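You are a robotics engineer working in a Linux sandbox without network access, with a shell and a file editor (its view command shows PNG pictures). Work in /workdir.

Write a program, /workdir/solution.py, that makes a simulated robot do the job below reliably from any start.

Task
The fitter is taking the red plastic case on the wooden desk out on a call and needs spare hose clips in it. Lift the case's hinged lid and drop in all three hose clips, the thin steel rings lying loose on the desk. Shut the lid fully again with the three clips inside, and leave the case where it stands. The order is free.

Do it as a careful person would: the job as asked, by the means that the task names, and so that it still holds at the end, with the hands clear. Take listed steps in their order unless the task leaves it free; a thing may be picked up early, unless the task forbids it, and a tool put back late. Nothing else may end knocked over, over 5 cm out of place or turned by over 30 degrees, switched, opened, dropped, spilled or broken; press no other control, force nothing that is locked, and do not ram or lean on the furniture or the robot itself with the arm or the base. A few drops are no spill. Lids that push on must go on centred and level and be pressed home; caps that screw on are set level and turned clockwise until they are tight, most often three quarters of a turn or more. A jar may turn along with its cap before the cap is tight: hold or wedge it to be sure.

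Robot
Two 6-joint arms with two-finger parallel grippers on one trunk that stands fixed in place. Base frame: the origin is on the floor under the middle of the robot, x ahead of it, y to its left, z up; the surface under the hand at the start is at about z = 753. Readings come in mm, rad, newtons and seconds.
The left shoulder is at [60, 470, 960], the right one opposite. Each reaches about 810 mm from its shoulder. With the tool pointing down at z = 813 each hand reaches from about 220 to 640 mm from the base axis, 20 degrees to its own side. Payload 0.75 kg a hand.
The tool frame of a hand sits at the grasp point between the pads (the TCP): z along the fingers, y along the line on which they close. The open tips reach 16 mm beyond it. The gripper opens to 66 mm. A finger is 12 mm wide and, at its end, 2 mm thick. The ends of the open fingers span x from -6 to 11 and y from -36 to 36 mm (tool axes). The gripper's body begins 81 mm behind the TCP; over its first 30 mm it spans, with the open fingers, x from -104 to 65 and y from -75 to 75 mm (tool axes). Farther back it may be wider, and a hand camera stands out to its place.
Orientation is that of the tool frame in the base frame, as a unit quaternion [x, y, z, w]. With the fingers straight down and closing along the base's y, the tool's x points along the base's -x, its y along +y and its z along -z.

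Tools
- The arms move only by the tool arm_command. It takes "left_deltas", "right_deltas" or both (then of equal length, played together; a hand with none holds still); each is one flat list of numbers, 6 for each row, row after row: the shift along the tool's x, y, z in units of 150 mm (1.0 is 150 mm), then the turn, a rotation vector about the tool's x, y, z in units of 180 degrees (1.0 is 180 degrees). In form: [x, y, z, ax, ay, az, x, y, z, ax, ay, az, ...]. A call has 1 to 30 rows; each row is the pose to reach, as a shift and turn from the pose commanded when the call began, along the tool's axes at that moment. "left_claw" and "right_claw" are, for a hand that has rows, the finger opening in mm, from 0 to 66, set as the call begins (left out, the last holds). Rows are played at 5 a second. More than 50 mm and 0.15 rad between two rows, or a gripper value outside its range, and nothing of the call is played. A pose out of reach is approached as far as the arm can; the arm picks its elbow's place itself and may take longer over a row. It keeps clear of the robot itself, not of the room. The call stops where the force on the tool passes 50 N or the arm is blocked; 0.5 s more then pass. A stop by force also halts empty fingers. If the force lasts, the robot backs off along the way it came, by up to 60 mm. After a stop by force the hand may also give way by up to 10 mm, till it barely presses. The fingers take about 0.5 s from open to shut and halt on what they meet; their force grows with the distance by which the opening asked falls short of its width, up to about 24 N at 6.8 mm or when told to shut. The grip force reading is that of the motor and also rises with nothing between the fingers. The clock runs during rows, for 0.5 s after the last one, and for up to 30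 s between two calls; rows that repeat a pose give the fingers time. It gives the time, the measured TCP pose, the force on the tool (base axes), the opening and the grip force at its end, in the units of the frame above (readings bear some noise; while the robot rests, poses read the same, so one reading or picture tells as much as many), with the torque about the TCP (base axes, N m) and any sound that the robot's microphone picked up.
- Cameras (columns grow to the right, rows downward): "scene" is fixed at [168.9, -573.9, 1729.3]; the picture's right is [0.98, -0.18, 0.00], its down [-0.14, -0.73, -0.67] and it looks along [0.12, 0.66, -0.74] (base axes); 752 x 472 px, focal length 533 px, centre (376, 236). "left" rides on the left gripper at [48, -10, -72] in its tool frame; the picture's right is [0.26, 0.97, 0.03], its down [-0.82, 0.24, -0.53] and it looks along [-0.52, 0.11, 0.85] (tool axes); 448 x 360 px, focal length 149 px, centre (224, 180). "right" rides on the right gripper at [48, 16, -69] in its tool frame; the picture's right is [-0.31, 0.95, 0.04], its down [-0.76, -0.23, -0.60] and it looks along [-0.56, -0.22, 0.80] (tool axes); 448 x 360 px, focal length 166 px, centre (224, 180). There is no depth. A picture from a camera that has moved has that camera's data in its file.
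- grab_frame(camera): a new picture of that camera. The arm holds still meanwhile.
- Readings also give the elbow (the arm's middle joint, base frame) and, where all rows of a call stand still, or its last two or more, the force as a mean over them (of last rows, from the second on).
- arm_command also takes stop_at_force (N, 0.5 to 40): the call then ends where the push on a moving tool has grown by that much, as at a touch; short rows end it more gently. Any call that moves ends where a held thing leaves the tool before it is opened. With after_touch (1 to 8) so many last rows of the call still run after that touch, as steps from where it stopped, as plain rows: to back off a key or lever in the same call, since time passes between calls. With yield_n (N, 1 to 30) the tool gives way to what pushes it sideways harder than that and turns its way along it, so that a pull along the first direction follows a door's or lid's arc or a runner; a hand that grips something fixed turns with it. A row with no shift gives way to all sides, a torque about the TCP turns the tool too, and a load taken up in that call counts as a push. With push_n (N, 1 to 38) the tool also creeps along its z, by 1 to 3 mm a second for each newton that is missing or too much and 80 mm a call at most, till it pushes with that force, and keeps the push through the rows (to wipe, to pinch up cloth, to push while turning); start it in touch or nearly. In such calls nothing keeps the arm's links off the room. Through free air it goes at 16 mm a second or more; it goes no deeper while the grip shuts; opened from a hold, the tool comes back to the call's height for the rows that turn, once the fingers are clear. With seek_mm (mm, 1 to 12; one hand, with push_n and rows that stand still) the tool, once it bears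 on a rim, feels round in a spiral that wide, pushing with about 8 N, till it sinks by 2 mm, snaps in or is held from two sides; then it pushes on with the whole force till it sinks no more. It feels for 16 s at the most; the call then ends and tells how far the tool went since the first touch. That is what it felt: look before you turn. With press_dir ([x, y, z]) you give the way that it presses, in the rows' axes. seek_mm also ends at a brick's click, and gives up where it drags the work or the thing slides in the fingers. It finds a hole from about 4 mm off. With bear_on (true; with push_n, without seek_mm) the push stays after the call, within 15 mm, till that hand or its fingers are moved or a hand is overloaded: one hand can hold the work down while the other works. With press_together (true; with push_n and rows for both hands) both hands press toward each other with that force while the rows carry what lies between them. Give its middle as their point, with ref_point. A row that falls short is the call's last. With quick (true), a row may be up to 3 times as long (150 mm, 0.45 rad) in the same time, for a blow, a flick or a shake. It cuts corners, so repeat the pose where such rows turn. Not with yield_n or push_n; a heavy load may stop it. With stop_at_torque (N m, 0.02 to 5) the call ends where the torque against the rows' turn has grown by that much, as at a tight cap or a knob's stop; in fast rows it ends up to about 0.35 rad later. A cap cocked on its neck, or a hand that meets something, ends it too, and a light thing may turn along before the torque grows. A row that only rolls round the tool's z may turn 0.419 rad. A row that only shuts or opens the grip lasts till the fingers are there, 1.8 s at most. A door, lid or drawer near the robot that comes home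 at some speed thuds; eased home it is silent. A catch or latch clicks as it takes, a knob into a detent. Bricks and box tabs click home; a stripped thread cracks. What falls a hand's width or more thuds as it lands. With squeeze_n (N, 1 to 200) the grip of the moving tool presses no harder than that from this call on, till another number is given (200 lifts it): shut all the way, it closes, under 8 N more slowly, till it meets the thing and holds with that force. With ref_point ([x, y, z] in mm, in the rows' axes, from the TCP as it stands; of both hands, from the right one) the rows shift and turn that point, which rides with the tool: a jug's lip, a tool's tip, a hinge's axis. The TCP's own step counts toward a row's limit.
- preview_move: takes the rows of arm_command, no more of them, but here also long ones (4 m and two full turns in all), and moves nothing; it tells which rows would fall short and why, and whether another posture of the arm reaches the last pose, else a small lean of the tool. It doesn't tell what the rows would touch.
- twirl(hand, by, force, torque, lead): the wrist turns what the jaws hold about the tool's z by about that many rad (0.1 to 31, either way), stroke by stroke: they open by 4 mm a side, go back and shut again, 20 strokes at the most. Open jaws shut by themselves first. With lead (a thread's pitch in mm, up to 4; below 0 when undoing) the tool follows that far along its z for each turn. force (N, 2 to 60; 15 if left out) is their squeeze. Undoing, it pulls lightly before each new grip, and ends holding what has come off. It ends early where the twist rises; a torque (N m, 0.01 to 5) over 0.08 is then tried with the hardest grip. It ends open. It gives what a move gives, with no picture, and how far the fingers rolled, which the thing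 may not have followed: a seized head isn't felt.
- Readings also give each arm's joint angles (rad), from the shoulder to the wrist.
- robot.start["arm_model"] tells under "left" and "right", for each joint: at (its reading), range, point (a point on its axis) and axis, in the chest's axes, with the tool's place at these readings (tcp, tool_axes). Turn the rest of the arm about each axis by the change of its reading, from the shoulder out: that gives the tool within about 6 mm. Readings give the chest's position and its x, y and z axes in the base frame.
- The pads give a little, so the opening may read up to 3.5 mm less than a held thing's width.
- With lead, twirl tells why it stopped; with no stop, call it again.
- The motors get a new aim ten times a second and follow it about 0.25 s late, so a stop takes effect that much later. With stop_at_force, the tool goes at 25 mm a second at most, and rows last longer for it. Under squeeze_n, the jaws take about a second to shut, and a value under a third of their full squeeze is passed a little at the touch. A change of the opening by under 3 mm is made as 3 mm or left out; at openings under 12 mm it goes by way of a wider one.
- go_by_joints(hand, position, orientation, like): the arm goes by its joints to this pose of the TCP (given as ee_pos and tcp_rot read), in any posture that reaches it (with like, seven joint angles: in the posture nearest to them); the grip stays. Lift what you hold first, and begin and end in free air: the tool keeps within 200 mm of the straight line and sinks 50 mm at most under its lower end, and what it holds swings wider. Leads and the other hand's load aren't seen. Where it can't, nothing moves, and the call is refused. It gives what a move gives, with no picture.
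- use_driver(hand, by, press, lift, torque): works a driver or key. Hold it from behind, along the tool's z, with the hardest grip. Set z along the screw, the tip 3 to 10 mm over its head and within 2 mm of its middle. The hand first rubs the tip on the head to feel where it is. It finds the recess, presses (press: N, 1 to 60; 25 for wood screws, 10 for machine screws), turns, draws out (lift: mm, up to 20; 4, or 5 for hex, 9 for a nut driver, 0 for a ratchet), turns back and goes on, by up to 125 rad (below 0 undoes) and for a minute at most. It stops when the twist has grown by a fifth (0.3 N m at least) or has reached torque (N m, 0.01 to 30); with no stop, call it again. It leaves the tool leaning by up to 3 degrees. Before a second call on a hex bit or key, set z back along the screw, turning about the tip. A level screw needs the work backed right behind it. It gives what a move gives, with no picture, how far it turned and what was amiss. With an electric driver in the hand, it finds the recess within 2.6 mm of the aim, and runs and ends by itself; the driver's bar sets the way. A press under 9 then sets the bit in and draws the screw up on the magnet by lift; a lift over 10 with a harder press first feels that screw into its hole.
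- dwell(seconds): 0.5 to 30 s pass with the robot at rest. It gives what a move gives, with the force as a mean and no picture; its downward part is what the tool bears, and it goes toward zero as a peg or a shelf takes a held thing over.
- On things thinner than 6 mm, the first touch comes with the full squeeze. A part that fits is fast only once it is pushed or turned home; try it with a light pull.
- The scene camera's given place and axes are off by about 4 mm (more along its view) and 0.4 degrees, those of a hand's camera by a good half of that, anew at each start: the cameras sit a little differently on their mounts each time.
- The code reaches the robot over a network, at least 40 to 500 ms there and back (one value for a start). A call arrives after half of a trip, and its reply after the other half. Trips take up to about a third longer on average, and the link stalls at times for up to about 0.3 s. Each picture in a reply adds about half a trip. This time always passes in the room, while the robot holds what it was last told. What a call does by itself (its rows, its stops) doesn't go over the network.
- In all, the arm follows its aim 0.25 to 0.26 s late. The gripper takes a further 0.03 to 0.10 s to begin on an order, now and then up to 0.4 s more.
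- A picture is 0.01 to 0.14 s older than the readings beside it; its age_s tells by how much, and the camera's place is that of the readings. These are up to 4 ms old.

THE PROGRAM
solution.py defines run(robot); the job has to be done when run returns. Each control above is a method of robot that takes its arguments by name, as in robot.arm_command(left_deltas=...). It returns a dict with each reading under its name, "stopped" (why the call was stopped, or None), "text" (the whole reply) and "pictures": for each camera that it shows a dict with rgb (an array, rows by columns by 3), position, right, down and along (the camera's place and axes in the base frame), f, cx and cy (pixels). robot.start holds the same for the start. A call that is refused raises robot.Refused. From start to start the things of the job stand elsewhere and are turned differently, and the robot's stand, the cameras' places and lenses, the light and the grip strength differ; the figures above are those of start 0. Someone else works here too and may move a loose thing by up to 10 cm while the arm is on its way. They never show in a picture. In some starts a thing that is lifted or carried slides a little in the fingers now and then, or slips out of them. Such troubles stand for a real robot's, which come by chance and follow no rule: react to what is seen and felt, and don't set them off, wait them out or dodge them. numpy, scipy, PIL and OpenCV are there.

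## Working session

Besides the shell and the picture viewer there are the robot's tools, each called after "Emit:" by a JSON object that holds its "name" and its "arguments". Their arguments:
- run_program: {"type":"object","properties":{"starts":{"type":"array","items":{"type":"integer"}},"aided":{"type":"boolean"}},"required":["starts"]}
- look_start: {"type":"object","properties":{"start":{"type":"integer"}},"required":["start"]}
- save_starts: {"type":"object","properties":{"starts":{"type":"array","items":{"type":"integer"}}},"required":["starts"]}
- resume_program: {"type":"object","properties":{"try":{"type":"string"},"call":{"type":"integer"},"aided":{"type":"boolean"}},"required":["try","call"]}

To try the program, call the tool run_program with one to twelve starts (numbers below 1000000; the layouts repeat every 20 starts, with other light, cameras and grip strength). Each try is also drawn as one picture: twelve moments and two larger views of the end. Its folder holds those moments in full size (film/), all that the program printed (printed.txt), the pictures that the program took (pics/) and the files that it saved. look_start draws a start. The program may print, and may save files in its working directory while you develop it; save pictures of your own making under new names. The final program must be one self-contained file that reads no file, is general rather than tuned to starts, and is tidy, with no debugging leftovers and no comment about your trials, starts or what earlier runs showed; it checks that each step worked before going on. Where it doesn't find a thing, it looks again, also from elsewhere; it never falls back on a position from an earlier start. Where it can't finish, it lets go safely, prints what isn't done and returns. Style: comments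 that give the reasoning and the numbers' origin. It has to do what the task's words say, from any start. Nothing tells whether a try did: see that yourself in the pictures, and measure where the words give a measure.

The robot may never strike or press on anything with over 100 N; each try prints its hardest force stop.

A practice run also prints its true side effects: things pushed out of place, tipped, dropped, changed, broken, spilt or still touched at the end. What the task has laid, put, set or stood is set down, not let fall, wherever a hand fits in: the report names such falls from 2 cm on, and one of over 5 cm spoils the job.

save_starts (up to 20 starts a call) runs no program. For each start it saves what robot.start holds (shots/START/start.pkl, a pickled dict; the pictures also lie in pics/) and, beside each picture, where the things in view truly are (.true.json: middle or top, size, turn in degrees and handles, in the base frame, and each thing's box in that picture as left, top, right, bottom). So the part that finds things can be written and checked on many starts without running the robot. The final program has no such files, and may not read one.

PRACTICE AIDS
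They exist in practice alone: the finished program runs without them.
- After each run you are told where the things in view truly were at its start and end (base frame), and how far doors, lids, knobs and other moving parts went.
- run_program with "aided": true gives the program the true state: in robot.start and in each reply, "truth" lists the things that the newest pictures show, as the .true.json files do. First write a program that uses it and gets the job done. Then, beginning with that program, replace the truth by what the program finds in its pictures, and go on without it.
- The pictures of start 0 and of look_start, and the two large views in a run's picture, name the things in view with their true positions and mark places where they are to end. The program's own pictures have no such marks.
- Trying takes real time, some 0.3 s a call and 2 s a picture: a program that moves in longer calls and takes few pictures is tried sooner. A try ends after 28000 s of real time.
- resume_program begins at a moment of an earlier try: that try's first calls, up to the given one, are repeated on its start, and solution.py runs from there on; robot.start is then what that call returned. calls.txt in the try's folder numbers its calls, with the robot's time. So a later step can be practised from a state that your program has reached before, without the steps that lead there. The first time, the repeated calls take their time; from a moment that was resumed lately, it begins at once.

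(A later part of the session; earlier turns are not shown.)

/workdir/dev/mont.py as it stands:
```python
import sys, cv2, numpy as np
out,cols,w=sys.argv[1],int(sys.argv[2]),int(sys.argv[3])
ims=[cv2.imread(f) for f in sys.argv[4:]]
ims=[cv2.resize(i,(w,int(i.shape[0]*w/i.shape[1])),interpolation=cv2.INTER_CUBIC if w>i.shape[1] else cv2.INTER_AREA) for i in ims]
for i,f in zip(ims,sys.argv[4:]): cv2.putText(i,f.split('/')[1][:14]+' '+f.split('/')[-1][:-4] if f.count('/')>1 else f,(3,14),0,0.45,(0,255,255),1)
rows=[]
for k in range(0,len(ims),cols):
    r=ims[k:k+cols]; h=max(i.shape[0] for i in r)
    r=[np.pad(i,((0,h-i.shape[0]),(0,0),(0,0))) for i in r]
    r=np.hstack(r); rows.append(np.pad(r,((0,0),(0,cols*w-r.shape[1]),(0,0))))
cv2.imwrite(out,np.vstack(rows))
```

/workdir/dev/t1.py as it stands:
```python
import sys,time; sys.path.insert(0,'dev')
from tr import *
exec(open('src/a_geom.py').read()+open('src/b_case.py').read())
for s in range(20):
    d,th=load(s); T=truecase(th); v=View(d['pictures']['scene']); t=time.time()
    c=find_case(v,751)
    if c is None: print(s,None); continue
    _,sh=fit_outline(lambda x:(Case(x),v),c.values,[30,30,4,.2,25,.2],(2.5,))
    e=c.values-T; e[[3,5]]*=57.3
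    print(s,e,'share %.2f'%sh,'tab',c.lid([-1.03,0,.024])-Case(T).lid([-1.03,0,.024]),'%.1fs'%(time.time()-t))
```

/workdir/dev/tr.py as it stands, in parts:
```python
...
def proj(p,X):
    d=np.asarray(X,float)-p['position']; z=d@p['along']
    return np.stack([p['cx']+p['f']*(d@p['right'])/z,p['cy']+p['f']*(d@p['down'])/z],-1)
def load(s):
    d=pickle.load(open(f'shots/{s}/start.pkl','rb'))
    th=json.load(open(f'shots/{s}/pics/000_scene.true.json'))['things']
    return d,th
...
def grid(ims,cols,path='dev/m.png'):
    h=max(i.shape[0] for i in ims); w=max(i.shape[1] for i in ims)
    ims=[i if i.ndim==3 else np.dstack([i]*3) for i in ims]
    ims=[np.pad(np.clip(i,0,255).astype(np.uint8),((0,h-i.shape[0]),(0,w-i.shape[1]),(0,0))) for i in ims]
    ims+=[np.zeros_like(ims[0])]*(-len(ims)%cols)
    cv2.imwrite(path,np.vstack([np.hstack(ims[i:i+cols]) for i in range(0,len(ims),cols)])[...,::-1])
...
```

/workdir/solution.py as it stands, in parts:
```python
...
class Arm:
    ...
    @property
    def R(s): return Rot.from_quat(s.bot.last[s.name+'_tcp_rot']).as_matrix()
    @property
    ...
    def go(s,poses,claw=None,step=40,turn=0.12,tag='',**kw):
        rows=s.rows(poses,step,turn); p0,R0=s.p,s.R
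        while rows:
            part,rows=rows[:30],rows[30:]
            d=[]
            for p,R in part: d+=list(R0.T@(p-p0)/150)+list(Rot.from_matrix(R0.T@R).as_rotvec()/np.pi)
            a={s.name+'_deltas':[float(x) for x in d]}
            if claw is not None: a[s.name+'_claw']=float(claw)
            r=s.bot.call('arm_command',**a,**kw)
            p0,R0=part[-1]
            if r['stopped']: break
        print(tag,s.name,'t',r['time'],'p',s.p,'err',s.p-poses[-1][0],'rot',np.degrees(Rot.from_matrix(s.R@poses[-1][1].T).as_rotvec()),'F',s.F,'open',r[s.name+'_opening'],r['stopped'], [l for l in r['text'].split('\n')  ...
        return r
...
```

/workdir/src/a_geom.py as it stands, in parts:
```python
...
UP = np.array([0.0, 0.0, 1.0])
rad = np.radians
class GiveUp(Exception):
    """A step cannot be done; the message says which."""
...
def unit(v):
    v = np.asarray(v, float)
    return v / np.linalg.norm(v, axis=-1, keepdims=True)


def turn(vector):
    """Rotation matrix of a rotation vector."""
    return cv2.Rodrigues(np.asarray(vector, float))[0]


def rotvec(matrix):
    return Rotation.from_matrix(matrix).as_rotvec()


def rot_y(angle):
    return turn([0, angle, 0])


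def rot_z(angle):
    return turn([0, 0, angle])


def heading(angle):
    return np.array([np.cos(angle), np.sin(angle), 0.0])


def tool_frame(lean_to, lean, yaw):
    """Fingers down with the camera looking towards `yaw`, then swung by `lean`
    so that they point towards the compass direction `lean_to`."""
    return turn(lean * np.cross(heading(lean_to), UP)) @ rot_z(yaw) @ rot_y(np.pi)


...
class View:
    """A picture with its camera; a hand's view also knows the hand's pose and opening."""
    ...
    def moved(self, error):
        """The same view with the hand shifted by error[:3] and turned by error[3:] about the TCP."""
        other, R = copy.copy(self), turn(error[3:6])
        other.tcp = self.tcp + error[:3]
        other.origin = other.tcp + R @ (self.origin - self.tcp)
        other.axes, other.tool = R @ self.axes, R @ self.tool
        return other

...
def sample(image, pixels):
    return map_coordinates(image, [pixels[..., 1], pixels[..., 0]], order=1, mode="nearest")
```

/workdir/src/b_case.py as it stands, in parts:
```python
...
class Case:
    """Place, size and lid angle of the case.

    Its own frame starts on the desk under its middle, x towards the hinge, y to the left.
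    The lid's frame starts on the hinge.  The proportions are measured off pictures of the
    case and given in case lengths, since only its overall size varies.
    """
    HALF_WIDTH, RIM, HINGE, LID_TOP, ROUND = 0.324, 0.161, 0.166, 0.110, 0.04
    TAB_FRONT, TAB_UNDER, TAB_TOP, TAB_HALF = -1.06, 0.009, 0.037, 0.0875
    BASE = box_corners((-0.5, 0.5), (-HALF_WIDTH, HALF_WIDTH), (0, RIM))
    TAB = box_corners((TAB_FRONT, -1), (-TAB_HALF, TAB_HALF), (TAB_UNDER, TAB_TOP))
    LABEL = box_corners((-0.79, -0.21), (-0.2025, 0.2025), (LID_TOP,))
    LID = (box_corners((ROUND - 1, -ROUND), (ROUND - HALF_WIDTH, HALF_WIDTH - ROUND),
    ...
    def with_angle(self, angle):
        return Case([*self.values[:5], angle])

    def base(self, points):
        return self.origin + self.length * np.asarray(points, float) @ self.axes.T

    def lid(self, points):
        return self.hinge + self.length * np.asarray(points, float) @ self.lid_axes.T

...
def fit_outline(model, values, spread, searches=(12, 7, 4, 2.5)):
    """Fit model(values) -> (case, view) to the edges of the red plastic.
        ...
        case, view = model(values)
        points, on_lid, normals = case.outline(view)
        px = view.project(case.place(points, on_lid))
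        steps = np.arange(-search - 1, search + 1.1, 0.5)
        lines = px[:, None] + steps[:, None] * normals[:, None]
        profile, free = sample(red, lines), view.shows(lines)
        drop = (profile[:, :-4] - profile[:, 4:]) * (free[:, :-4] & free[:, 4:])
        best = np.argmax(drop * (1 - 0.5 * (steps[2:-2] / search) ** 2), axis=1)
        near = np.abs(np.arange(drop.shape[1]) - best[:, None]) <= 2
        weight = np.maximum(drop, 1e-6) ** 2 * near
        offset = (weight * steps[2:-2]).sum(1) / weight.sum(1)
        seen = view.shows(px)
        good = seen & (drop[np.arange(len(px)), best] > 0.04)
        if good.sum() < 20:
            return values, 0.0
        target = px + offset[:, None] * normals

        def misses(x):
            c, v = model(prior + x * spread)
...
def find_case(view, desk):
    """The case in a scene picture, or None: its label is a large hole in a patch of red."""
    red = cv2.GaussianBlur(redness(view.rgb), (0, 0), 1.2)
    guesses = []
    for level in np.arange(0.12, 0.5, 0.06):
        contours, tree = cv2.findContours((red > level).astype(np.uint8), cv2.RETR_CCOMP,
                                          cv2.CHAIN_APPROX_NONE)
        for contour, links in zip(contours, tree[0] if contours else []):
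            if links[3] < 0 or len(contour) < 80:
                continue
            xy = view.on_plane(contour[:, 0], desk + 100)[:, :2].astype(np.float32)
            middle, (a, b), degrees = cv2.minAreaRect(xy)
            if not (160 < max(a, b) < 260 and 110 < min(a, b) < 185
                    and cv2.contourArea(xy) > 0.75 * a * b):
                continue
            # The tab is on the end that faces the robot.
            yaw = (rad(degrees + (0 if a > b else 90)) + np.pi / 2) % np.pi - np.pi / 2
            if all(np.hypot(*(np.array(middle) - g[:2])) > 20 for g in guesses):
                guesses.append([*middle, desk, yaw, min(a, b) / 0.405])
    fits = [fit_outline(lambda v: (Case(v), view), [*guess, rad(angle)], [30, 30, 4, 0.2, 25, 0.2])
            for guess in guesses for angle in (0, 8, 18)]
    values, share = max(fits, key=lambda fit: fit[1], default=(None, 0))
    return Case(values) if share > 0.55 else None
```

View /workdir/dev/m.png

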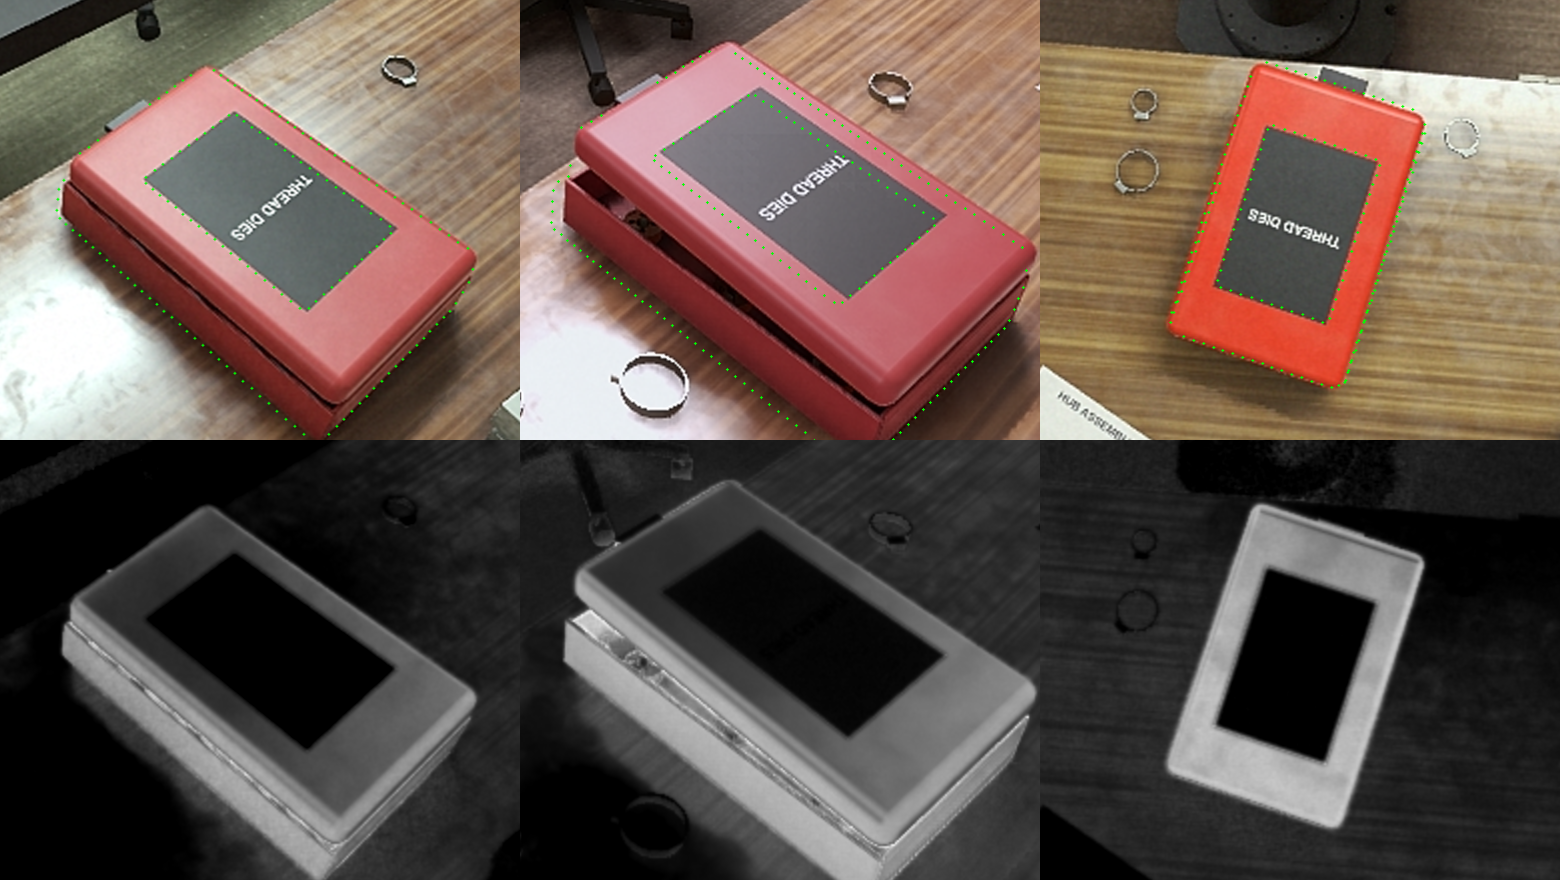

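```bash
cd /workdir; python3 - <<'E'
s=open('src/b_case.py').read()
s=s.replace("np.arange(0.12, 0.5, 0.06)","0.03 * 1.25 ** np.arange(13)")
s=s.replace("""        weight = np.maximum(drop, 1e-6) ** 2 * near
""","""        # Redness picks the edge; the plain colour step places it without a bias to the dark side.
        colour = np.stack([sample(view.rgb[..., k], lines) for k in range(3)], -1)
        weight = (((colour[:, 1:-3] - colour[:, 3:-1]) ** 2).sum(-1) + 1) * near
""").replace("- best[:, None]) <= 2","- best[:, None]) <= 3")
open('src/b_case.py','w').write(s)
E
python3 dev/t1.py
cat > src/d_arm.py <<'E'
# ---------------------------------------------------------------- the arms

class Arm:
    """One arm: its kinematics, and moves that make up for the friction in its joints."""
    UPPER, FORE, HAND = 305.9, 300.0, 200.0     # link lengths, as in the robot's arm_model

    def __init__(self, robot, readings, name):
        self.robot, self.readings, self.name = robot, readings, name
        self.side = 1 if name == "left" else -1
        self.shoulder = np.array([60.0, 470.0 * self.side, 960.0])
        self.aim = (self.p, self.R)     # the pose last commanded; the rows of a call count from it

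    @property
    def p(self):
        return np.array(self.readings[self.name + "_ee_pos"], float)

    @property
    def R(self):
        return Rotation.from_quat(self.readings[self.name + "_tcp_rot"]).as_matrix()

    @property
    def opening(self):
        return self.readings[self.name + "_opening"]

    def stretch(self, p, R):
        """Distance from shoulder to wrist; the straight arm has 606 mm."""
        return np.linalg.norm(p - self.HAND * R[:, 2] - self.shoulder)

    def joints(self, p, R):
        """Waist, shoulder, elbow, forearm roll, wrist pitch and wrist roll, elbow up, zero = upright."""
        x, y, z = p - self.HAND * R[:, 2] - self.shoulder
        a, b = self.UPPER, self.FORE
        d = min(np.sqrt(x * x + y * y + z * z), a + b - 1)
        waist, slope = np.arctan2(y, x), np.arctan2(np.hypot(x, y), z)
        upper = slope - np.arccos((a * a + d * d - b * b) / (2 * a * d))
        fore = slope + np.arccos((b * b + d * d - a * a) / (2 * b * d))
        M = (rot_z(waist) @ rot_y(fore)).T @ R
        return np.array([waist, upper, fore - upper, np.arctan2(M[1, 2], M[0, 2]),
                         np.arccos(np.clip(M[2, 2], -1, 1)), np.arctan2(M[2, 1], -M[2, 0])])

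    def pose(self, q):
        upper = rot_z(q[0]) @ rot_y(q[1])
        fore = upper @ rot_y(q[2])
        R = fore @ rot_z(q[3]) @ rot_y(q[4]) @ rot_z(q[5])
        return self.shoulder + self.UPPER * upper[:, 2] + self.FORE * fore[:, 2] + self.HAND * R[:, 2], R

    def lead_range(self, q):
        """How far (rad) a joint's command has to be ahead for it to move back or forth.
        Measured in free air; the shoulder's share grows with the weight that it lifts."""
        out = (self.UPPER * np.sin(q[1]) + self.FORE * np.sin(q[1] + q[2]) - 400) / 1000
        return (-np.array([0.004, 0.033 + 0.1 * out, 0.009, 0.003, 0.006, 0.004]),
                np.array([0.004, 0.007 - 0.02 * out, 0.009, 0.003, 0.006, 0.004]))

    def move(self, poses, claw=None, step=30.0, fine=False, **options):
        """Go through the poses on straight lines, `step` mm a row.  A fine move builds on
        whatever lead the joints have now, so that repeating it closes a small gap."""
        q = self.joints(self.p, self.R)
        lead = self.joints(*self.aim) - q
        if not fine:
            lead = np.clip(lead, *self.lead_range(q))
        commands = []
        for pose in subdivide([(self.p, self.R), *poses], step, step / 300):
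            change = self.joints(*pose) - q
            q = q + change
            low, high = self.lead_range(q)
            lead = np.clip(lead + 10 * change, np.minimum(low, lead), np.maximum(high, lead))
            commands.append(self.pose(q + lead))
        commands = subdivide([self.aim, *commands], 48, 0.14)
        commands.append(commands[-1])
        for first in range(0, len(commands), 30):
            self.send(commands[first:first + 30], claw, **options)

    def send(self, commands, claw=None, **options):
        p0, R0 = self.aim
        rows = [np.r_[R0.T @ (p - p0) / 150, rotvec(R0.T @ R) / np.pi] for p, R in commands]
        options[self.name + "_deltas"] = np.concatenate(rows).tolist()
        if claw is not None:
            options[self.name + "_claw"] = float(claw)
        reply = self.robot.arm_command(**options)
        self.readings.update(reply)
        self.aim = commands[-1]
        if reply["stopped"]:
            self.aim = (self.p, self.R)
            raise GiveUp(f"the {self.name} arm was stopped: {reply['stopped']}")

    def reach(self, p, R, within=1.5, **options):
        """Move to a pose and correct until the readings agree; returns the miss in mm."""
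        self.move([(p, R)], **options)
        for _ in range(3):
            if np.linalg.norm(self.p - p) <= within:
                break
            self.move([(p, R)], fine=True)
        return np.linalg.norm(self.p - p)

    def grip(self, opening, **options):
        self.send([self.aim] * 5, opening, **options)

    def look(self):
        picture = self.robot.grab_frame(camera=self.name)["pictures"][self.name]
        return View(picture, (self.p, self.R, self.opening))


def subdivide(poses, step, angle):
    """Poses along straight lines through the given ones, leaving out the first."""
    out = []
    for (pa, Ra), (pb, Rb) in zip(poses, poses[1:]):
        w = rotvec(Rb @ Ra.T)
        n = int(max(np.linalg.norm(pb - pa) / step, np.linalg.norm(w) / angle)) + 1
        out += [(pa + (pb - pa) * i / n, turn(w * i / n) @ Ra) for i in range(1, n + 1)]
    return out


E
cat > dev/wrap.py <<'E'

import pickle
np.set_printoptions(precision=1, suppress=True, linewidth=170)
class Rec:
    def __init__(s,robot): s.r=robot; s.start=robot.start; s.log=[]; s.Refused=robot.Refused; s.truth=robot.start.get('truth')
    def __getattr__(s,n):
        def f(**kw):
            r=getattr(s.r,n)(**kw); s.log.append((n,kw,r))
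            if r.get('truth'): s.truth=r['truth']
            for l in r['text'].split('\n'):
                if not any(l.startswith(k) for k in ('time','left','right','chest','taken','truth')) and l.strip(): print('   >>',len(s.log),l[:200])
            return r
        return f
    def save(s): pickle.dump((s.start,s.log),open('log.pkl','wb'))
def truecase(th):
    l=[t for t in th if 'lid' in t['name']][0]
    H=np.array(l['handles'][0]); P=np.array(l['pivot']); d=P-H
    yaw=np.arctan2(d[1],d[0]); L=np.linalg.norm(d)/1.031
    o=P-heading(yaw)*L/2
    return Case([o[0],o[1],P[2]-0.166*L,yaw,L,np.radians(l['now'])])
E
cat > dev/e3.py <<'E'
def run(robot):
    rb=Rec(robot); rd=dict(robot.start); A=Arm(rb,rd,'left')
    def show(tag,p): print(tag,'err',A.p-p,'lead',A.aim[0]-A.p,'F',rd['left_wrist_force'])
    try:
        case=truecase(rb.truth); fw=case.axes[:,0]
        R=tool_frame(case.yaw,rad(48),case.yaw)
        tipl=np.array([-6,0,16.]); err=np.zeros(6)
        edge=case.lid([case.TAB_FRONT,0,case.TAB_UNDER])
        for k,off in enumerate([-fw*50+UP*100,-fw*40+UP*20,-fw*15-UP*8]):
            p=edge+off-R@tipl-err[:3]
            A.reach(p,R,claw=0); show('look',p)
            v=A.look()
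            err,sh=fit_outline(lambda e:(case,v.moved(e)),err,[10,10,10,.07,.07,.07],(25,14,7,4,2.5) if k==0 else (14,7,4,2.5))
            print('  hand err',err[:3],np.degrees(err[3:]),'share %.2f'%sh)
        Rt=turn(err[3:])@R
        def tcp(tip): return tip-Rt@tipl-err[:3]
        p=tcp(edge-fw*5-UP*22); A.reach(p,R); show('below',p)
        p=tcp(edge+fw*16-UP*22); A.reach(p,R,step=8); show('under',p); A.look()
        for a0 in range(0,56,7):
            poses=[]
            for a in np.linspace(a0+1,a0+7,4):
                c=case.with_angle(max(rad(a),case.angle)); e=c.lid([c.TAB_FRONT,0,c.TAB_UNDER])
                poses.append((tcp(e+Rt[:,2]*20),R))
            A.move(poses,step=10); show('lift %d'%(a0+7),poses[-1][0])
            if a0 in(0,21,49):
                A.look(); print('   true',truecase(rb.truth).values*[1,1,1,57.3,1,57.3])
        rb.grab_frame(camera='scene')
        p=A.p-fw*30-UP*5; A.move([(p,R),(p-fw*50,R)]); A.look(); print('   true',truecase(rb.truth).values*[1,1,1,57.3,1,57.3])
        p=case.base([-.5,0,0])+UP*250-fw*30; R=tool_frame(0,0,0); A.move([(p,R)],claw=66); A.look(); rb.grab_frame(camera='scene')
        for t in rb.truth: print(t)
    finally: rb.save()
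E
cat src/a_geom.py src/b_case.py src/d_arm.py dev/wrap.py dev/e3.py > solution.py
```

```text
0 [ 7.88  1.21 -1.95 -0.21 -0.69 -0.16] share 0.97 tab [ 8.02  1.91 -3.2 ] 0.2s
1 [ 0.47  4.02  4.36  0.    0.65 -0.39] share 0.98 tab [0.08 4.04 1.93] 0.3s
2 [ 9.27  2.8   7.59  0.13 -5.9   0.62] share 0.99 tab [12.44  2.04 10.44] 0.3s
3 [ 30.81 -14.56  -4.54   4.8  -17.67  -5.78] share 0.59 tab [ 36.84 -28.37 -43.04] 0.3s
4 [ -5.09 -10.92   7.53  -0.1   -8.51   0.17] share 0.99 tab [ -0.59 -10.32   5.23] 0.2s
5 [ -7.29 -10.16   9.91  -0.19  -6.12  -0.12] share 0.99 tab [-4.14 -9.25  8.  ] 0.2s
6 [-6.62 -7.92  1.75 -0.44 -3.58 -0.04] share 0.97 tab [-4.78 -6.4   0.81] 0.3s
7 [ 6.14  0.71  0.92 -0.05 -2.77  0.09] share 0.99 tab [7.62 0.93 1.  ] 0.3s
8 [ -0.01 -10.29  -0.34   0.57  -3.17   0.54] share 1.00 tab [  1.49 -12.23   2.16] 0.1s
9 [ 2.11 -0.53  5.95 -0.05 -2.84 -0.08] share 1.00 tab [ 3.57 -0.19  4.92] 0.2s
10 [ 1.17  0.22  1.16 -0.17 -2.74 -0.27] share 0.97 tab [ 2.19  0.9  -1.39] 0.1s
11 [-1.3   9.71 -2.27  0.07 -4.02  0.36] share 0.99 tab [ 0.89  9.6  -0.95] 0.2s
12 [ 2.92 -3.86  0.27 -0.    2.54 -3.99] share 0.98 tab [ -0.93  -2.62 -22.33] 0.1s
13 [ 3.42  4.1   0.21  0.6  -1.24  0.01] share 0.99 tab [4.03 2.33 0.04] 0.2s
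14 [-1.83  6.55  4.17 -0.22 -4.97  0.3 ] share 0.93 tab [0.94 6.65 5.11] 0.2s
15 [ 0.67 -2.27 -2.82 -0.31  0.11  0.04] share 0.88 tab [ 0.69 -1.35 -2.54] 0.1s
16 [-2.87 20.65 -7.98 -0.01  2.93 -0.11] share 0.96 tab [-4.47 20.85 -7.86] 0.1s
17 [  3.92 -15.43  -4.74   0.04  -1.17   0.13] share 0.99 tab [  4.55 -15.57  -4.18] 0.2s
18 None
19 [ 3.71 -9.63  0.06 -0.04  0.59 -0.33] share 0.89 tab [ 3.15 -9.52 -1.7 ] 0.2s
```

Emit:
{"name": "run_program", "arguments": {"starts": [1], "aided": true}}

```text
start 1: the program ran to its end; ended at 49 s after 39 calls; force stops 0; side effects: none; picture: runs/005_start1/film.png
truly, at the start (base frame, mm): tool case lid middle [557.0, -49.0, 827.0], turned to -0.0 degrees (shut 0.0, open 60.0); hose clip middle [356.0, -373.0, 752.0], turned -177.0 degrees; hose clip middle [426.0, 232.0, 752.0], turned -13.0 degrees; hose clip middle [519.0, -263.0, 752.0], turned -112.0 degrees
truly, at the end (base frame, mm): tool case lid middle [645.0, -61.0, 938.0], turned to 39.5 degrees (shut 0.0, open 60.0); hose clip middle [356.0, -373.0, 752.0], turned -177.0 degrees; red tool case top [591.0, -57.0, 752.0], turned -94.0 degrees; hose clip middle [426.0, 232.0, 752.0], turned -13.0 degrees; hose clip middle [519.0, -263.0, 752.0], turned -112.0 degrees; threading die middle [480.0, -51.0, 759.0], turned -97.0 degrees; threading die middle [481.0, 19.0, 759.0], turned -98.0 degrees; threading die middle [473.0, -120.0, 759.0], turned -96.0 degrees; red tool case middle [591.0, -57.0, 776.0], turned -94.0 degrees; threading die middle [593.0, -56.0, 759.0], turned -95.0 degrees; threading die middle [597.0, 14.0, 759.0], turned -97.0 degrees; threading die middle [586.0, -126.0, 759.0], turned -92.0 degrees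; threading die middle [707.0, 7.0, 759.0], turned -93.0 degrees; threading die middle [705.0, -65.0, 759.0], turned -95.0 degrees; threading die middle [700.0, -135.0, 759.0], turned -98.0 degrees
truly, parts that move: tool case lid turns from 0 (shut) to 60 (open) degrees: -0 at the start, -0 to 44.9 on the way, 39.5 at the end
.9] lead [6.5 2.7 5.8] F [-15.8, 28.2, -7.4]
lift 42 err [-3.1 -2.  -4.5] lead [4.7 3.7 4.2] F [-12.4, 18.3, -3.6]
lift 49 err [-19.3  19.    3.2] lead [ 4.6 10.3 18.4] F [-2.8, -1.0, -1.5]
lift 56 err [-30.5  49.2  -8.2] lead [-1.4  3.4 11.1] F [-2.3, 3.8, -1.1]
   true [590.6 -57.5 746.7  -3.6 363.5  39.5]
   true [590.6 -57.5 746.7  -3.6 363.5  39.5]
{'name': 'tool case lid', 'centre': [645.0, -61.0, 938.0], 'handles': [[489.0, -51.0, 1052.0]], 'moves': 'turns', 'axis': [0.06, 1.0, 0.0], 'pivot': [772.0, -69.0, 807.0], 'now': 39.5, 'shut_open': [0.0, 60.0]}
{'name': 'hose clip', 'centre': [356.0, -373.0, 752.0], 'size': [38.0, 31.0, 11.0], 'yaw': -177.0, 'tilt': 0, 'foot_top_z': [747.0, 758.0]}
{'name': 'red tool case', 'top': [591.0, -57.0, 752.0], 'size': [212.0, 340.0], 'yaw': -94.0}
{'name': 'hose clip', 'centre': [426.0, 232.0, 752.0], 'size': [48.0, 41.0, 11.0], 'yaw': -13.0, 'tilt': 0, 'foot_top_z': [747.0, 758.0]}
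{'name': 'hose clip', 'centre': [519.0, -263.0, 752.0], 'size': [58.0, 51.0, 11.0], 'yaw': -112.0, 'tilt': 0, 'foot_top_z': [747.0, 758.0]}
{'name': 'threading die', 'centre': [480.0, -51.0, 759.0], 'size': [40.0, 40.0, 15.0], 'yaw': -97.0, 'tilt': 0, 'foot_top_z': [752.0, 767.0]}
{'name': 'threading die', 'centre': [481.0, 19.0, 759.0], 'size': [40.0, 40.0, 15.0], 'yaw': -98.0, 'tilt': 0, 'foot_top_z': [752.0, 767.0]}
{'name': 'threading die', 'centre': [473.0, -120.0, 759.0], 'size': [40.0, 40.0, 15.0], 'yaw': -96.0, 'tilt': 0, 'foot_top_z': [752.0, 767.0]}
{'name': 'red tool case', 'centre': [591.0, -57.0, 776.0], 'size': [234.0, 361.0, 58.0], 'yaw': -94.0, 'tilt': 0, 'foot_top_z': [747.0, 805.0]}
{'name': 'threading die', 'centre': [593.0, -56.0, 759.0], 'size': [40.0, 40.0, 15.0], 'yaw': -95.0, 'tilt': 0, 'foot_top_z': [752.0, 767.0]}
{'name': 'threading die', 'centre': [597.0, 14.0, 759.0], 'size': [40.0, 40.0, 15.0], 'yaw': -97.0, 'tilt': 0, 'foot_top_z': [752.0, 767.0]}
{'name': 'threading die', 'centre': [586.0, -126.0, 759.0], 'size': [40.0, 40.0, 15.0], 'yaw': -92.0, 'tilt': 0, 'foot_top_z': [752.0, 767.0]}
{'name': 'threading die', 'centre': [707.0, 7.0, 759.0], 'size': [40.0, 40.0, 15.0], 'yaw': -93.0, 'tilt': 0, 'foot_top_z': [752.0, 767.0]}
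{'name': 'threading die', 'centre': [705.0, -65.0, 759.0], 'size': [40.0, 40.0, 15.0], 'yaw': -95.0, 'tilt': 0, 'foot_top_z': [752.0, 767.0]}
{'name': 'threading die', 'centre': [700.0, -135.0, 759.0], 'size': [40.0, 40.0, 15.0], 'yaw': -98.0, 'tilt': 0, 'foot_top_z': [752.0, 767.0]}
```

```bash
cd /workdir; grep -v "^{" runs/005_start1/printed.txt; python3 dev/mont.py dev/m.png 3 520 $(ls runs/005_start1/pics/*.png | grep -v 000_)
```

```text
look err [ 0.8 -0.1 -0.7] lead [-3.  -3.   2.2] F [0.2, 7.8, 3.7]
  hand err [-7.2 -3.9 -2. ] [ 0.8  1.  -1.9] share 0.98
look err [-0.1 -0.3  1.1] lead [ -1.6 -10.4  27.5] F [0.5, -2.7, -9.4]
  hand err [-8.  -4.4 -2.5] [ 1.   1.  -1.6] share 0.97
look err [ 1.1 -0.9  0.2] lead [-1.8 -8.8 27.2] F [2.1, -5.5, -8.9]
  hand err [-7.5 -4.8 -2.5] [ 1.   1.  -1.4] share 0.99
below err [ 0.9 -1.8  4. ] lead [-2.9 -5.9  8. ] F [-3.4, 13.2, 2.4]
under err [-1.3  2.1 -2.2] lead [ 5.3 -8.5 32.3] F [-0.1, -10.6, -11.6]
lift 7 err [ -7.4   8.2 -42.1] lead [ 11.3 -12.   70.1] F [5.7, -29.2, -29.1]
   true [558.  -48.4 746.7  -4.3 363.1   0.9]
lift 14 err [ -4.1   1.8 -12.4] lead [ 7.3 -3.4 40.9] F [-3.8, -0.4, -12.4]
lift 21 err [ -4.3   0.5 -10.3] lead [ 6.7  0.1 39.4] F [-2.7, 0.2, -12.5]
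lift 28 err [-3.7 -0.9 -7.5] lead [ 5.9  2.  11.4] F [-8.3, 13.2, -3.3]
   true [562.8 -53.6 746.8  -3.  362.8  27.2]
lift 35 err [-4.5 -1.5 -5.9] lead [6.5 2.7 5.8] F [-15.8, 28.2, -7.4]
lift 42 err [-3.1 -2.  -4.5] lead [4.7 3.7 4.2] F [-12.4, 18.3, -3.6]
lift 49 err [-19.3  19.    3.2] lead [ 4.6 10.3 18.4] F [-2.8, -1.0, -1.5]
lift 56 err [-30.5  49.2  -8.2] lead [-1.4  3.4 11.1] F [-2.3, 3.8, -1.1]
   true [590.6 -57.5 746.7  -3.6 363.5  39.5]
   true [590.6 -57.5 746.7  -3.6 363.5  39.5]
```

View /workdir/dev/m.png

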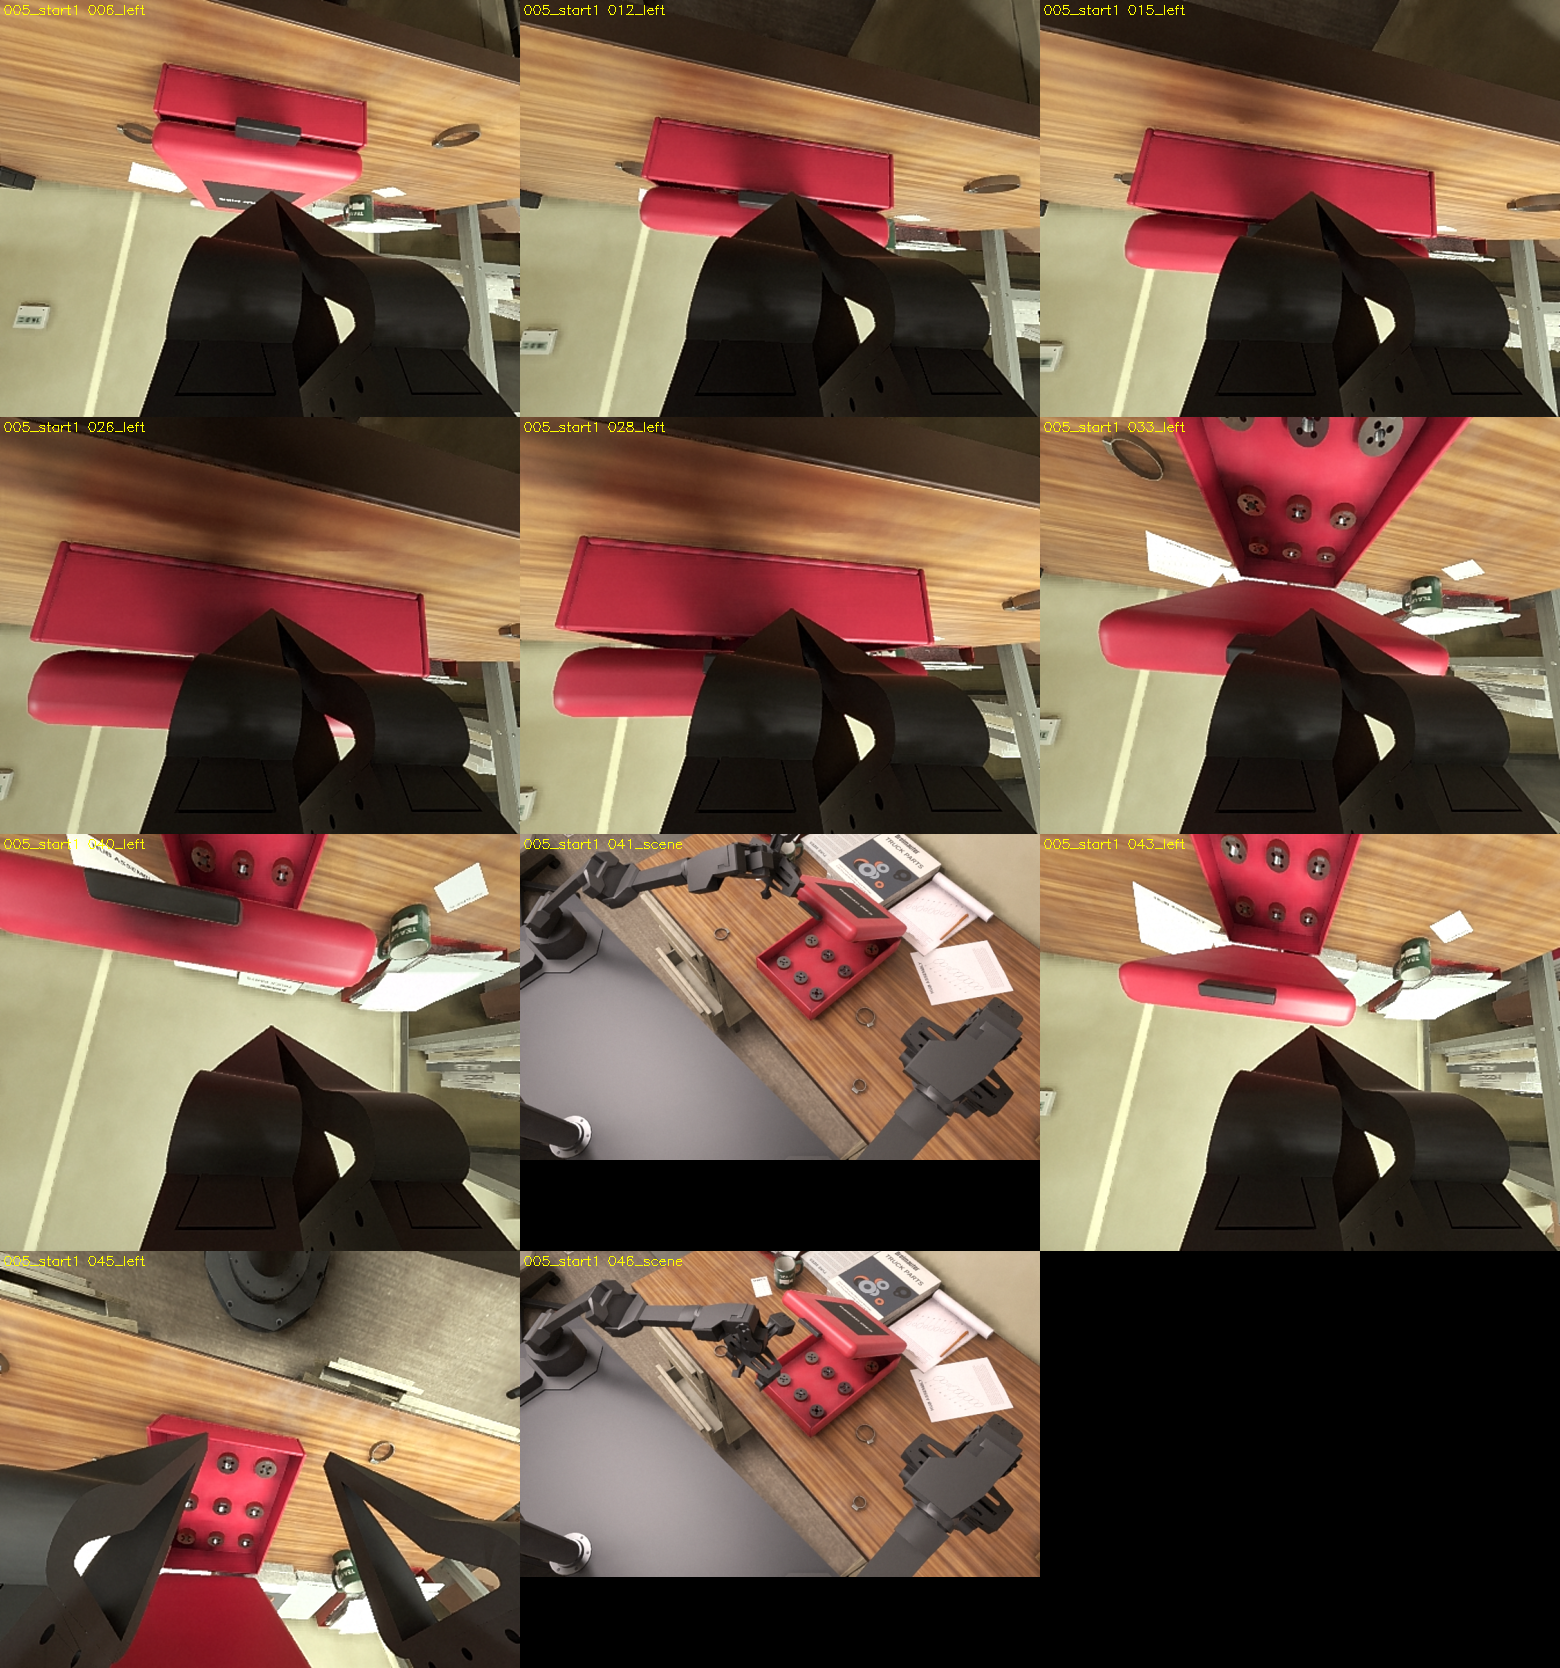

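```bash
cd /workdir; cat > dev/e4.py <<'E'
def run(robot):
    rd=dict(robot.start); A=Arm(robot,rd,'left')
    A.move([(np.array([330,100,1000.]),tool_frame(-.5,.5,-.5))],claw=0)
    tipl=np.array([0,0,16.]); first=True
    def ok(p,R):
        nonlocal first
        p0,R0=A.aim
        rows=[np.r_[R0.T@(q-p0)/150,rotvec(R0.T@R)/np.pi] for q in (p+[20,0,120],p)]
        r=robot.preview_move(left_deltas=np.concatenate(rows).tolist())
        return r
    for x in (280,320):
      for psi in (0,30,50,70):
        out=[]
        for tau in (30,35,40,45,50,55,60,65,70):
            R=tool_frame(-rad(psi),rad(tau),-rad(psi)); r=ok(np.array([x,40,797.])-R@tipl,R)
            out.append((tau,r['text']))
            if len(out)>1 and r['text'][:25]!=out[0][1][:25]: break
        if first: print(out[0],r.keys()); first=False
        print(x,psi,out[-1][0],out[-1][1][:230].replace('\n',' | '))
E
cat src/a_geom.py src/b_case.py src/d_arm.py dev/wrap.py dev/e4.py > solution.py
```

```text
(no output)
```

Emit:
{"name": "run_program", "arguments": {"starts": [6]}}

```text
start 6: the program ran to its end; ended at 24 s after 54 calls; force stops 0; side effects: none; picture: runs/006_start6/film.png
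truly, at the start (base frame, mm): tool case lid middle [466.0, 40.0, 829.0], turned to -0.0 degrees (shut 0.0, open 60.0); hose clip middle [383.0, -311.0, 755.0], turned 157.0 degrees; hose clip middle [320.0, 237.0, 755.0], turned 25.0 degrees; hose clip middle [517.0, -170.0, 755.0], turned 106.0 degrees
truly, at the end (base frame, mm): tool case lid middle [466.0, 40.0, 829.0], turned to -0.0 degrees (shut 0.0, open 60.0); hose clip middle [383.0, -311.0, 755.0], turned 157.0 degrees; hose clip middle [320.0, 237.0, 755.0], turned 25.0 degrees; hose clip middle [517.0, -170.0, 755.0], turned 106.0 degrees; threading die middle [351.0, 103.0, 761.0], turned -92.0 degrees; threading die middle [357.0, -34.0, 761.0], turned -90.0 degrees; red tool case middle [467.0, 40.0, 778.0], turned -88.0 degrees; threading die middle [469.0, -28.0, 761.0], turned -86.0 degrees; threading die middle [582.0, -25.0, 761.0], turned -92.0 degrees
truly, parts that move: tool case lid turns from 0 (shut) to 60 (open) degrees: -0 at the start, -0 to -0 on the way, -0 at the end
(30, 'every row is in reach') dict_keys(['stopped', 'text', 'left hand would fall short', 'pictures'])
280 0 40 left hand would fall short: row 2 (row 2: the arm would meet the robot's body; short by 6.0 mm and 0.0 rad; no clear posture reaches the last pose from here; it does with the tool turned by [-0.14, 0.192, -0.122] rad about the bas
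280 30 45 left hand would fall short: row 2 (row 2: the arm would meet the robot's body; short by 13.0 mm and 0.0 rad; no clear posture reaches the last pose from here; it does with the tool turned by [-0.157, 0.087, -0.192] rad about the b
280 50 60 left hand would fall short: row 2 (row 2: the arm would meet the robot's body; short by 9.0 mm and 0.0 rad; no clear posture reaches the last pose from here; it does with the tool turned by [-0.087, 0.105, -0.227] rad about the ba
280 70 55 left hand would fall short: row 1, 2 (row 1: the arm can't take that pose from this posture; short by 19.0 mm and 0.175 rad; another posture of the arm reaches the last pose)
320 0 65 left hand would fall short: row 2 (row 2: the arm would meet the robot's body; short by 10.0 mm and 0.0 rad; another posture of the arm reaches the last pose)
320 30 70 left hand would fall short: row 2 (row 2: the arm would meet the robot's body; short by 15.0 mm and 0.0 rad; another posture of the arm reaches the last pose)
320 50 70 every row is in reach
320 70 60 left hand would fall short: row 1, 2 (row 1: the arm can't take that pose from this posture; short by 27.0 mm and 0.279 rad; another posture of the arm reaches the last pose)
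```

Emit:
{"name": "save_starts", "arguments": {"starts": [26,46,66,21,41,36,56,32]}}

```text
shots/26: start.pkl, pics/000_scene.true.json, pics/000_right.true.json, pics/000_left.true.json
shots/46: start.pkl, pics/000_scene.true.json, pics/000_right.true.json, pics/000_left.true.json
shots/66: start.pkl, pics/000_scene.true.json, pics/000_right.true.json, pics/000_left.true.json
shots/21: start.pkl, pics/000_scene.true.json, pics/000_right.true.json, pics/000_left.true.json
shots/41: start.pkl, pics/000_scene.true.json, pics/000_right.true.json, pics/000_left.true.json
shots/36: start.pkl, pics/000_scene.true.json, pics/000_right.true.json, pics/000_left.true.json
shots/56: start.pkl, pics/000_scene.true.json, pics/000_right.true.json, pics/000_left.true.json
shots/32: start.pkl, pics/000_scene.true.json, pics/000_right.true.json, pics/000_left.true.json
```

```bash
cd /workdir; python3 - <<'E'
import sys; sys.path.insert(0,'dev')
from tr import *
for s in (6,26,46,66,1,21,41,16,36,56,12,32):
    d,th=load(s); print(s,truecase(th)*[1,1,1,57.3,1,57.3],[ (t['centre'],t['size'][1],t['yaw']) for t in th if 'clip' in t['name']],d['pictures']['scene']['position'])
E
```

```text
6 [465.99  40.24 749.51   2.48 358.35  -0.  ] [([383.0, -311.0, 755.0], 30.0, 157.0), ([320.0, 237.0, 755.0], 39.0, 25.0), ([517.0, -170.0, 755.0], 49.0, 106.0)] [ -54.8 -503.5 1698.5]
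26 [465.99  40.24 749.51   2.48 358.35  -0.  ] [([383.0, -311.0, 755.0], 30.0, 157.0), ([320.0, 237.0, 755.0], 39.0, 25.0), ([517.0, -170.0, 755.0], 49.0, 106.0)] [-624.4 1059.3 1918.5]
46 [465.99  40.24 749.51   2.48 358.35  -0.  ] [([383.0, -311.0, 755.0], 30.0, 157.0), ([320.0, 237.0, 755.0], 39.0, 25.0), ([517.0, -170.0, 755.0], 49.0, 106.0)] [ 817.2 -505.9 1632.6]
66 [465.99  40.24 749.51   2.48 358.35  -0.  ] [([383.0, -311.0, 755.0], 30.0, 157.0), ([320.0, 237.0, 755.0], 39.0, 25.0), ([517.0, -170.0, 755.0], 49.0, 106.0)] [ 744.   568.1 1635.2]
1 [557.54 -48.9  746.93  -4.15 361.87  -0.  ] [([356.0, -373.0, 752.0], 31.0, -177.0), ([426.0, 232.0, 752.0], 41.0, -13.0), ([519.0, -263.0, 752.0], 51.0, -112.0)] [  16.5 -425.8 1775.9]
21 [557.54 -48.9  746.93  -4.15 361.87  -0.  ] [([356.0, -373.0, 752.0], 31.0, -177.0), ([426.0, 232.0, 752.0], 41.0, -13.0), ([519.0, -263.0, 752.0], 51.0, -112.0)] [ 441.8 -823.8 1535.5]
41 [557.54 -48.9  746.93  -4.15 361.87  -0.  ] [([356.0, -373.0, 752.0], 31.0, -177.0), ([426.0, 232.0, 752.0], 41.0, -13.0), ([519.0, -263.0, 752.0], 51.0, -112.0)] [ 830.3 -843.5 1944.2]
16 [618.95 -12.5  758.85  -6.39 350.28   4.7 ] [([532.0, -301.0, 764.0], 35.0, 172.0), ([576.0, 295.0, 764.0], 45.0, -47.0), ([612.0, -203.0, 764.0], 56.0, -163.0)] [ 917.2 -712.9 1550.5]
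36 [618.95 -12.5  758.85  -6.39 350.28   4.7 ] [([532.0, -301.0, 764.0], 35.0, 172.0), ([576.0, 295.0, 764.0], 45.0, -47.0), ([612.0, -203.0, 764.0], 56.0, -163.0)] [ 984.9 -717.1 1483.8]
56 [618.95 -12.5  758.85  -6.39 350.28   4.7 ] [([532.0, -301.0, 764.0], 35.0, 172.0), ([576.0, 295.0, 764.0], 45.0, -47.0), ([612.0, -203.0, 764.0], 56.0, -163.0)] [ 224.3 -522.3 1807.6]
12 [506.54  36.53 750.83 -17.67 326.32   7.3 ] [([359.0, -161.0, 756.0], 32.0, -8.0), ([396.0, 242.0, 756.0], 42.0, 22.0), ([445.0, -167.0, 756.0], 52.0, -44.0)] [ 574.9   46.5 1926.3]
32 [506.54  37.04 750.88 -17.51 326.03   7.3 ] [([359.0, -161.0, 756.0], 32.0, -8.0), ([396.0, 242.0, 756.0], 42.0, 22.0), ([445.0, -167.0, 756.0], 52.0, -44.0)] [ 144.6 -600.9 1491.2]
```

```bash
cd /workdir; cat > dev/e5.py <<'E'
def run(robot):
    rb=Rec(robot); rd=dict(robot.start); A=Arm(rb,rd,'right')
    cam=View(robot.start['pictures']['scene'])
    try:
        p=np.array([540,-170,1060.]); view=unit(p+UP*60-cam.origin)
        z=unit(-UP-view*(-UP@view)); z=-unit(UP-view*(UP@view))
        h=np.cross(view,z)
        for k,(R,claw) in enumerate([(np.column_stack([view,np.cross(z,view),z]),66),(np.column_stack([view,np.cross(z,view),z]),0),(np.column_stack([np.cross(view,z),view,z]),0)]):
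            A.reach(p,R,claw=claw); A.grip(claw); rb.grab_frame(camera='scene'); print(A.p,A.joints(A.p,A.R))
    finally: rb.save()
E
cat src/a_geom.py src/b_case.py src/d_arm.py dev/wrap.py dev/e5.py > solution.py
```

```text
(no output)
```

Emit:
{"name": "run_program", "arguments": {"starts": [11]}}

```text
start 11: the program ran to its end; ended at 16 s after 10 calls; force stops 0; side effects: none; picture: runs/008_start11/film.png
truly, at the start (base frame, mm): tool case lid middle [507.0, 9.0, 826.0], turned to -0.0 degrees (shut 0.0, open 60.0); hose clip middle [369.0, -218.0, 759.0], turned 95.0 degrees; hose clip middle [583.0, 338.0, 759.0], turned -25.0 degrees; hose clip middle [405.0, -281.0, 759.0], turned -171.0 degrees
truly, at the end (base frame, mm): tool case lid middle [507.0, 9.0, 826.0], turned to -0.0 degrees (shut 0.0, open 60.0); hose clip middle [369.0, -218.0, 759.0], turned 95.0 degrees; hose clip middle [583.0, 338.0, 759.0], turned -25.0 degrees; hose clip middle [405.0, -281.0, 759.0], turned -171.0 degrees; red tool case middle [507.0, 9.0, 780.0], turned -88.0 degrees; threading die middle [506.0, 74.0, 766.0], turned -91.0 degrees; threading die middle [402.0, 67.0, 766.0], turned -92.0 degrees; hub drawing middle [836.0, -264.0, 754.0], its own corners [[901.0, -404.0, 754.0], [989.0, -247.0, 753.0], [771.0, -124.0, 754.0], [683.0, -281.0, 753.0]], 100% lying open
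truly, parts that move: tool case lid turns from 0 (shut) to 60 (open) degrees: -0 at the start, -0 to -0 on the way, -0 at the end
[ 540.5 -170.  1059.7] [ 0.8  0.8  0.6 -0.6  1.5  1.2]
[ 538.8 -170.3 1060.1] [ 0.8  0.8  0.6 -0.6  1.5  1.2]
[ 540.1 -171.1 1060.7] [ 0.8  0.8  0.6 -0.6  1.5 -0.4]
```

```bash
cd /workdir; cat > dev/a6.py <<'E'
import sys; sys.path.insert(0,'dev')
from tr import *
st,log=pickle.load(open('runs/008_start11/log.pkl','rb')); ims=[]
for n,kw,r in log:
    if n=='arm_command': p=np.array(r['right_ee_pos']); R=Rot.from_quat(r['right_tcp_rot']).as_matrix()
    else:
        P=r['pictures']['scene']; ax=1 if len(ims)<2 else 0
        u,v=np.meshgrid(np.arange(-130,130,.5),np.arange(-260,40,.5))
        m=proj(P,p+u[...,None]*R[:,ax]+v[...,None]*R[:,2]).astype(np.float32)-.5
        im=cv2.remap(P['rgb'],m[...,0],m[...,1],cv2.INTER_CUBIC); im=(255*(im/255.)**.55).astype(np.uint8)
        im[::40,::4]=(0,255,0); im[::4,20::40]=(0,255,0); im[520,:]=(255,255,0); im[:,260]=(255,255,0); ims.append(im)
grid(ims,3)
E
python3 dev/a6.py
```

```text
(no output)
```

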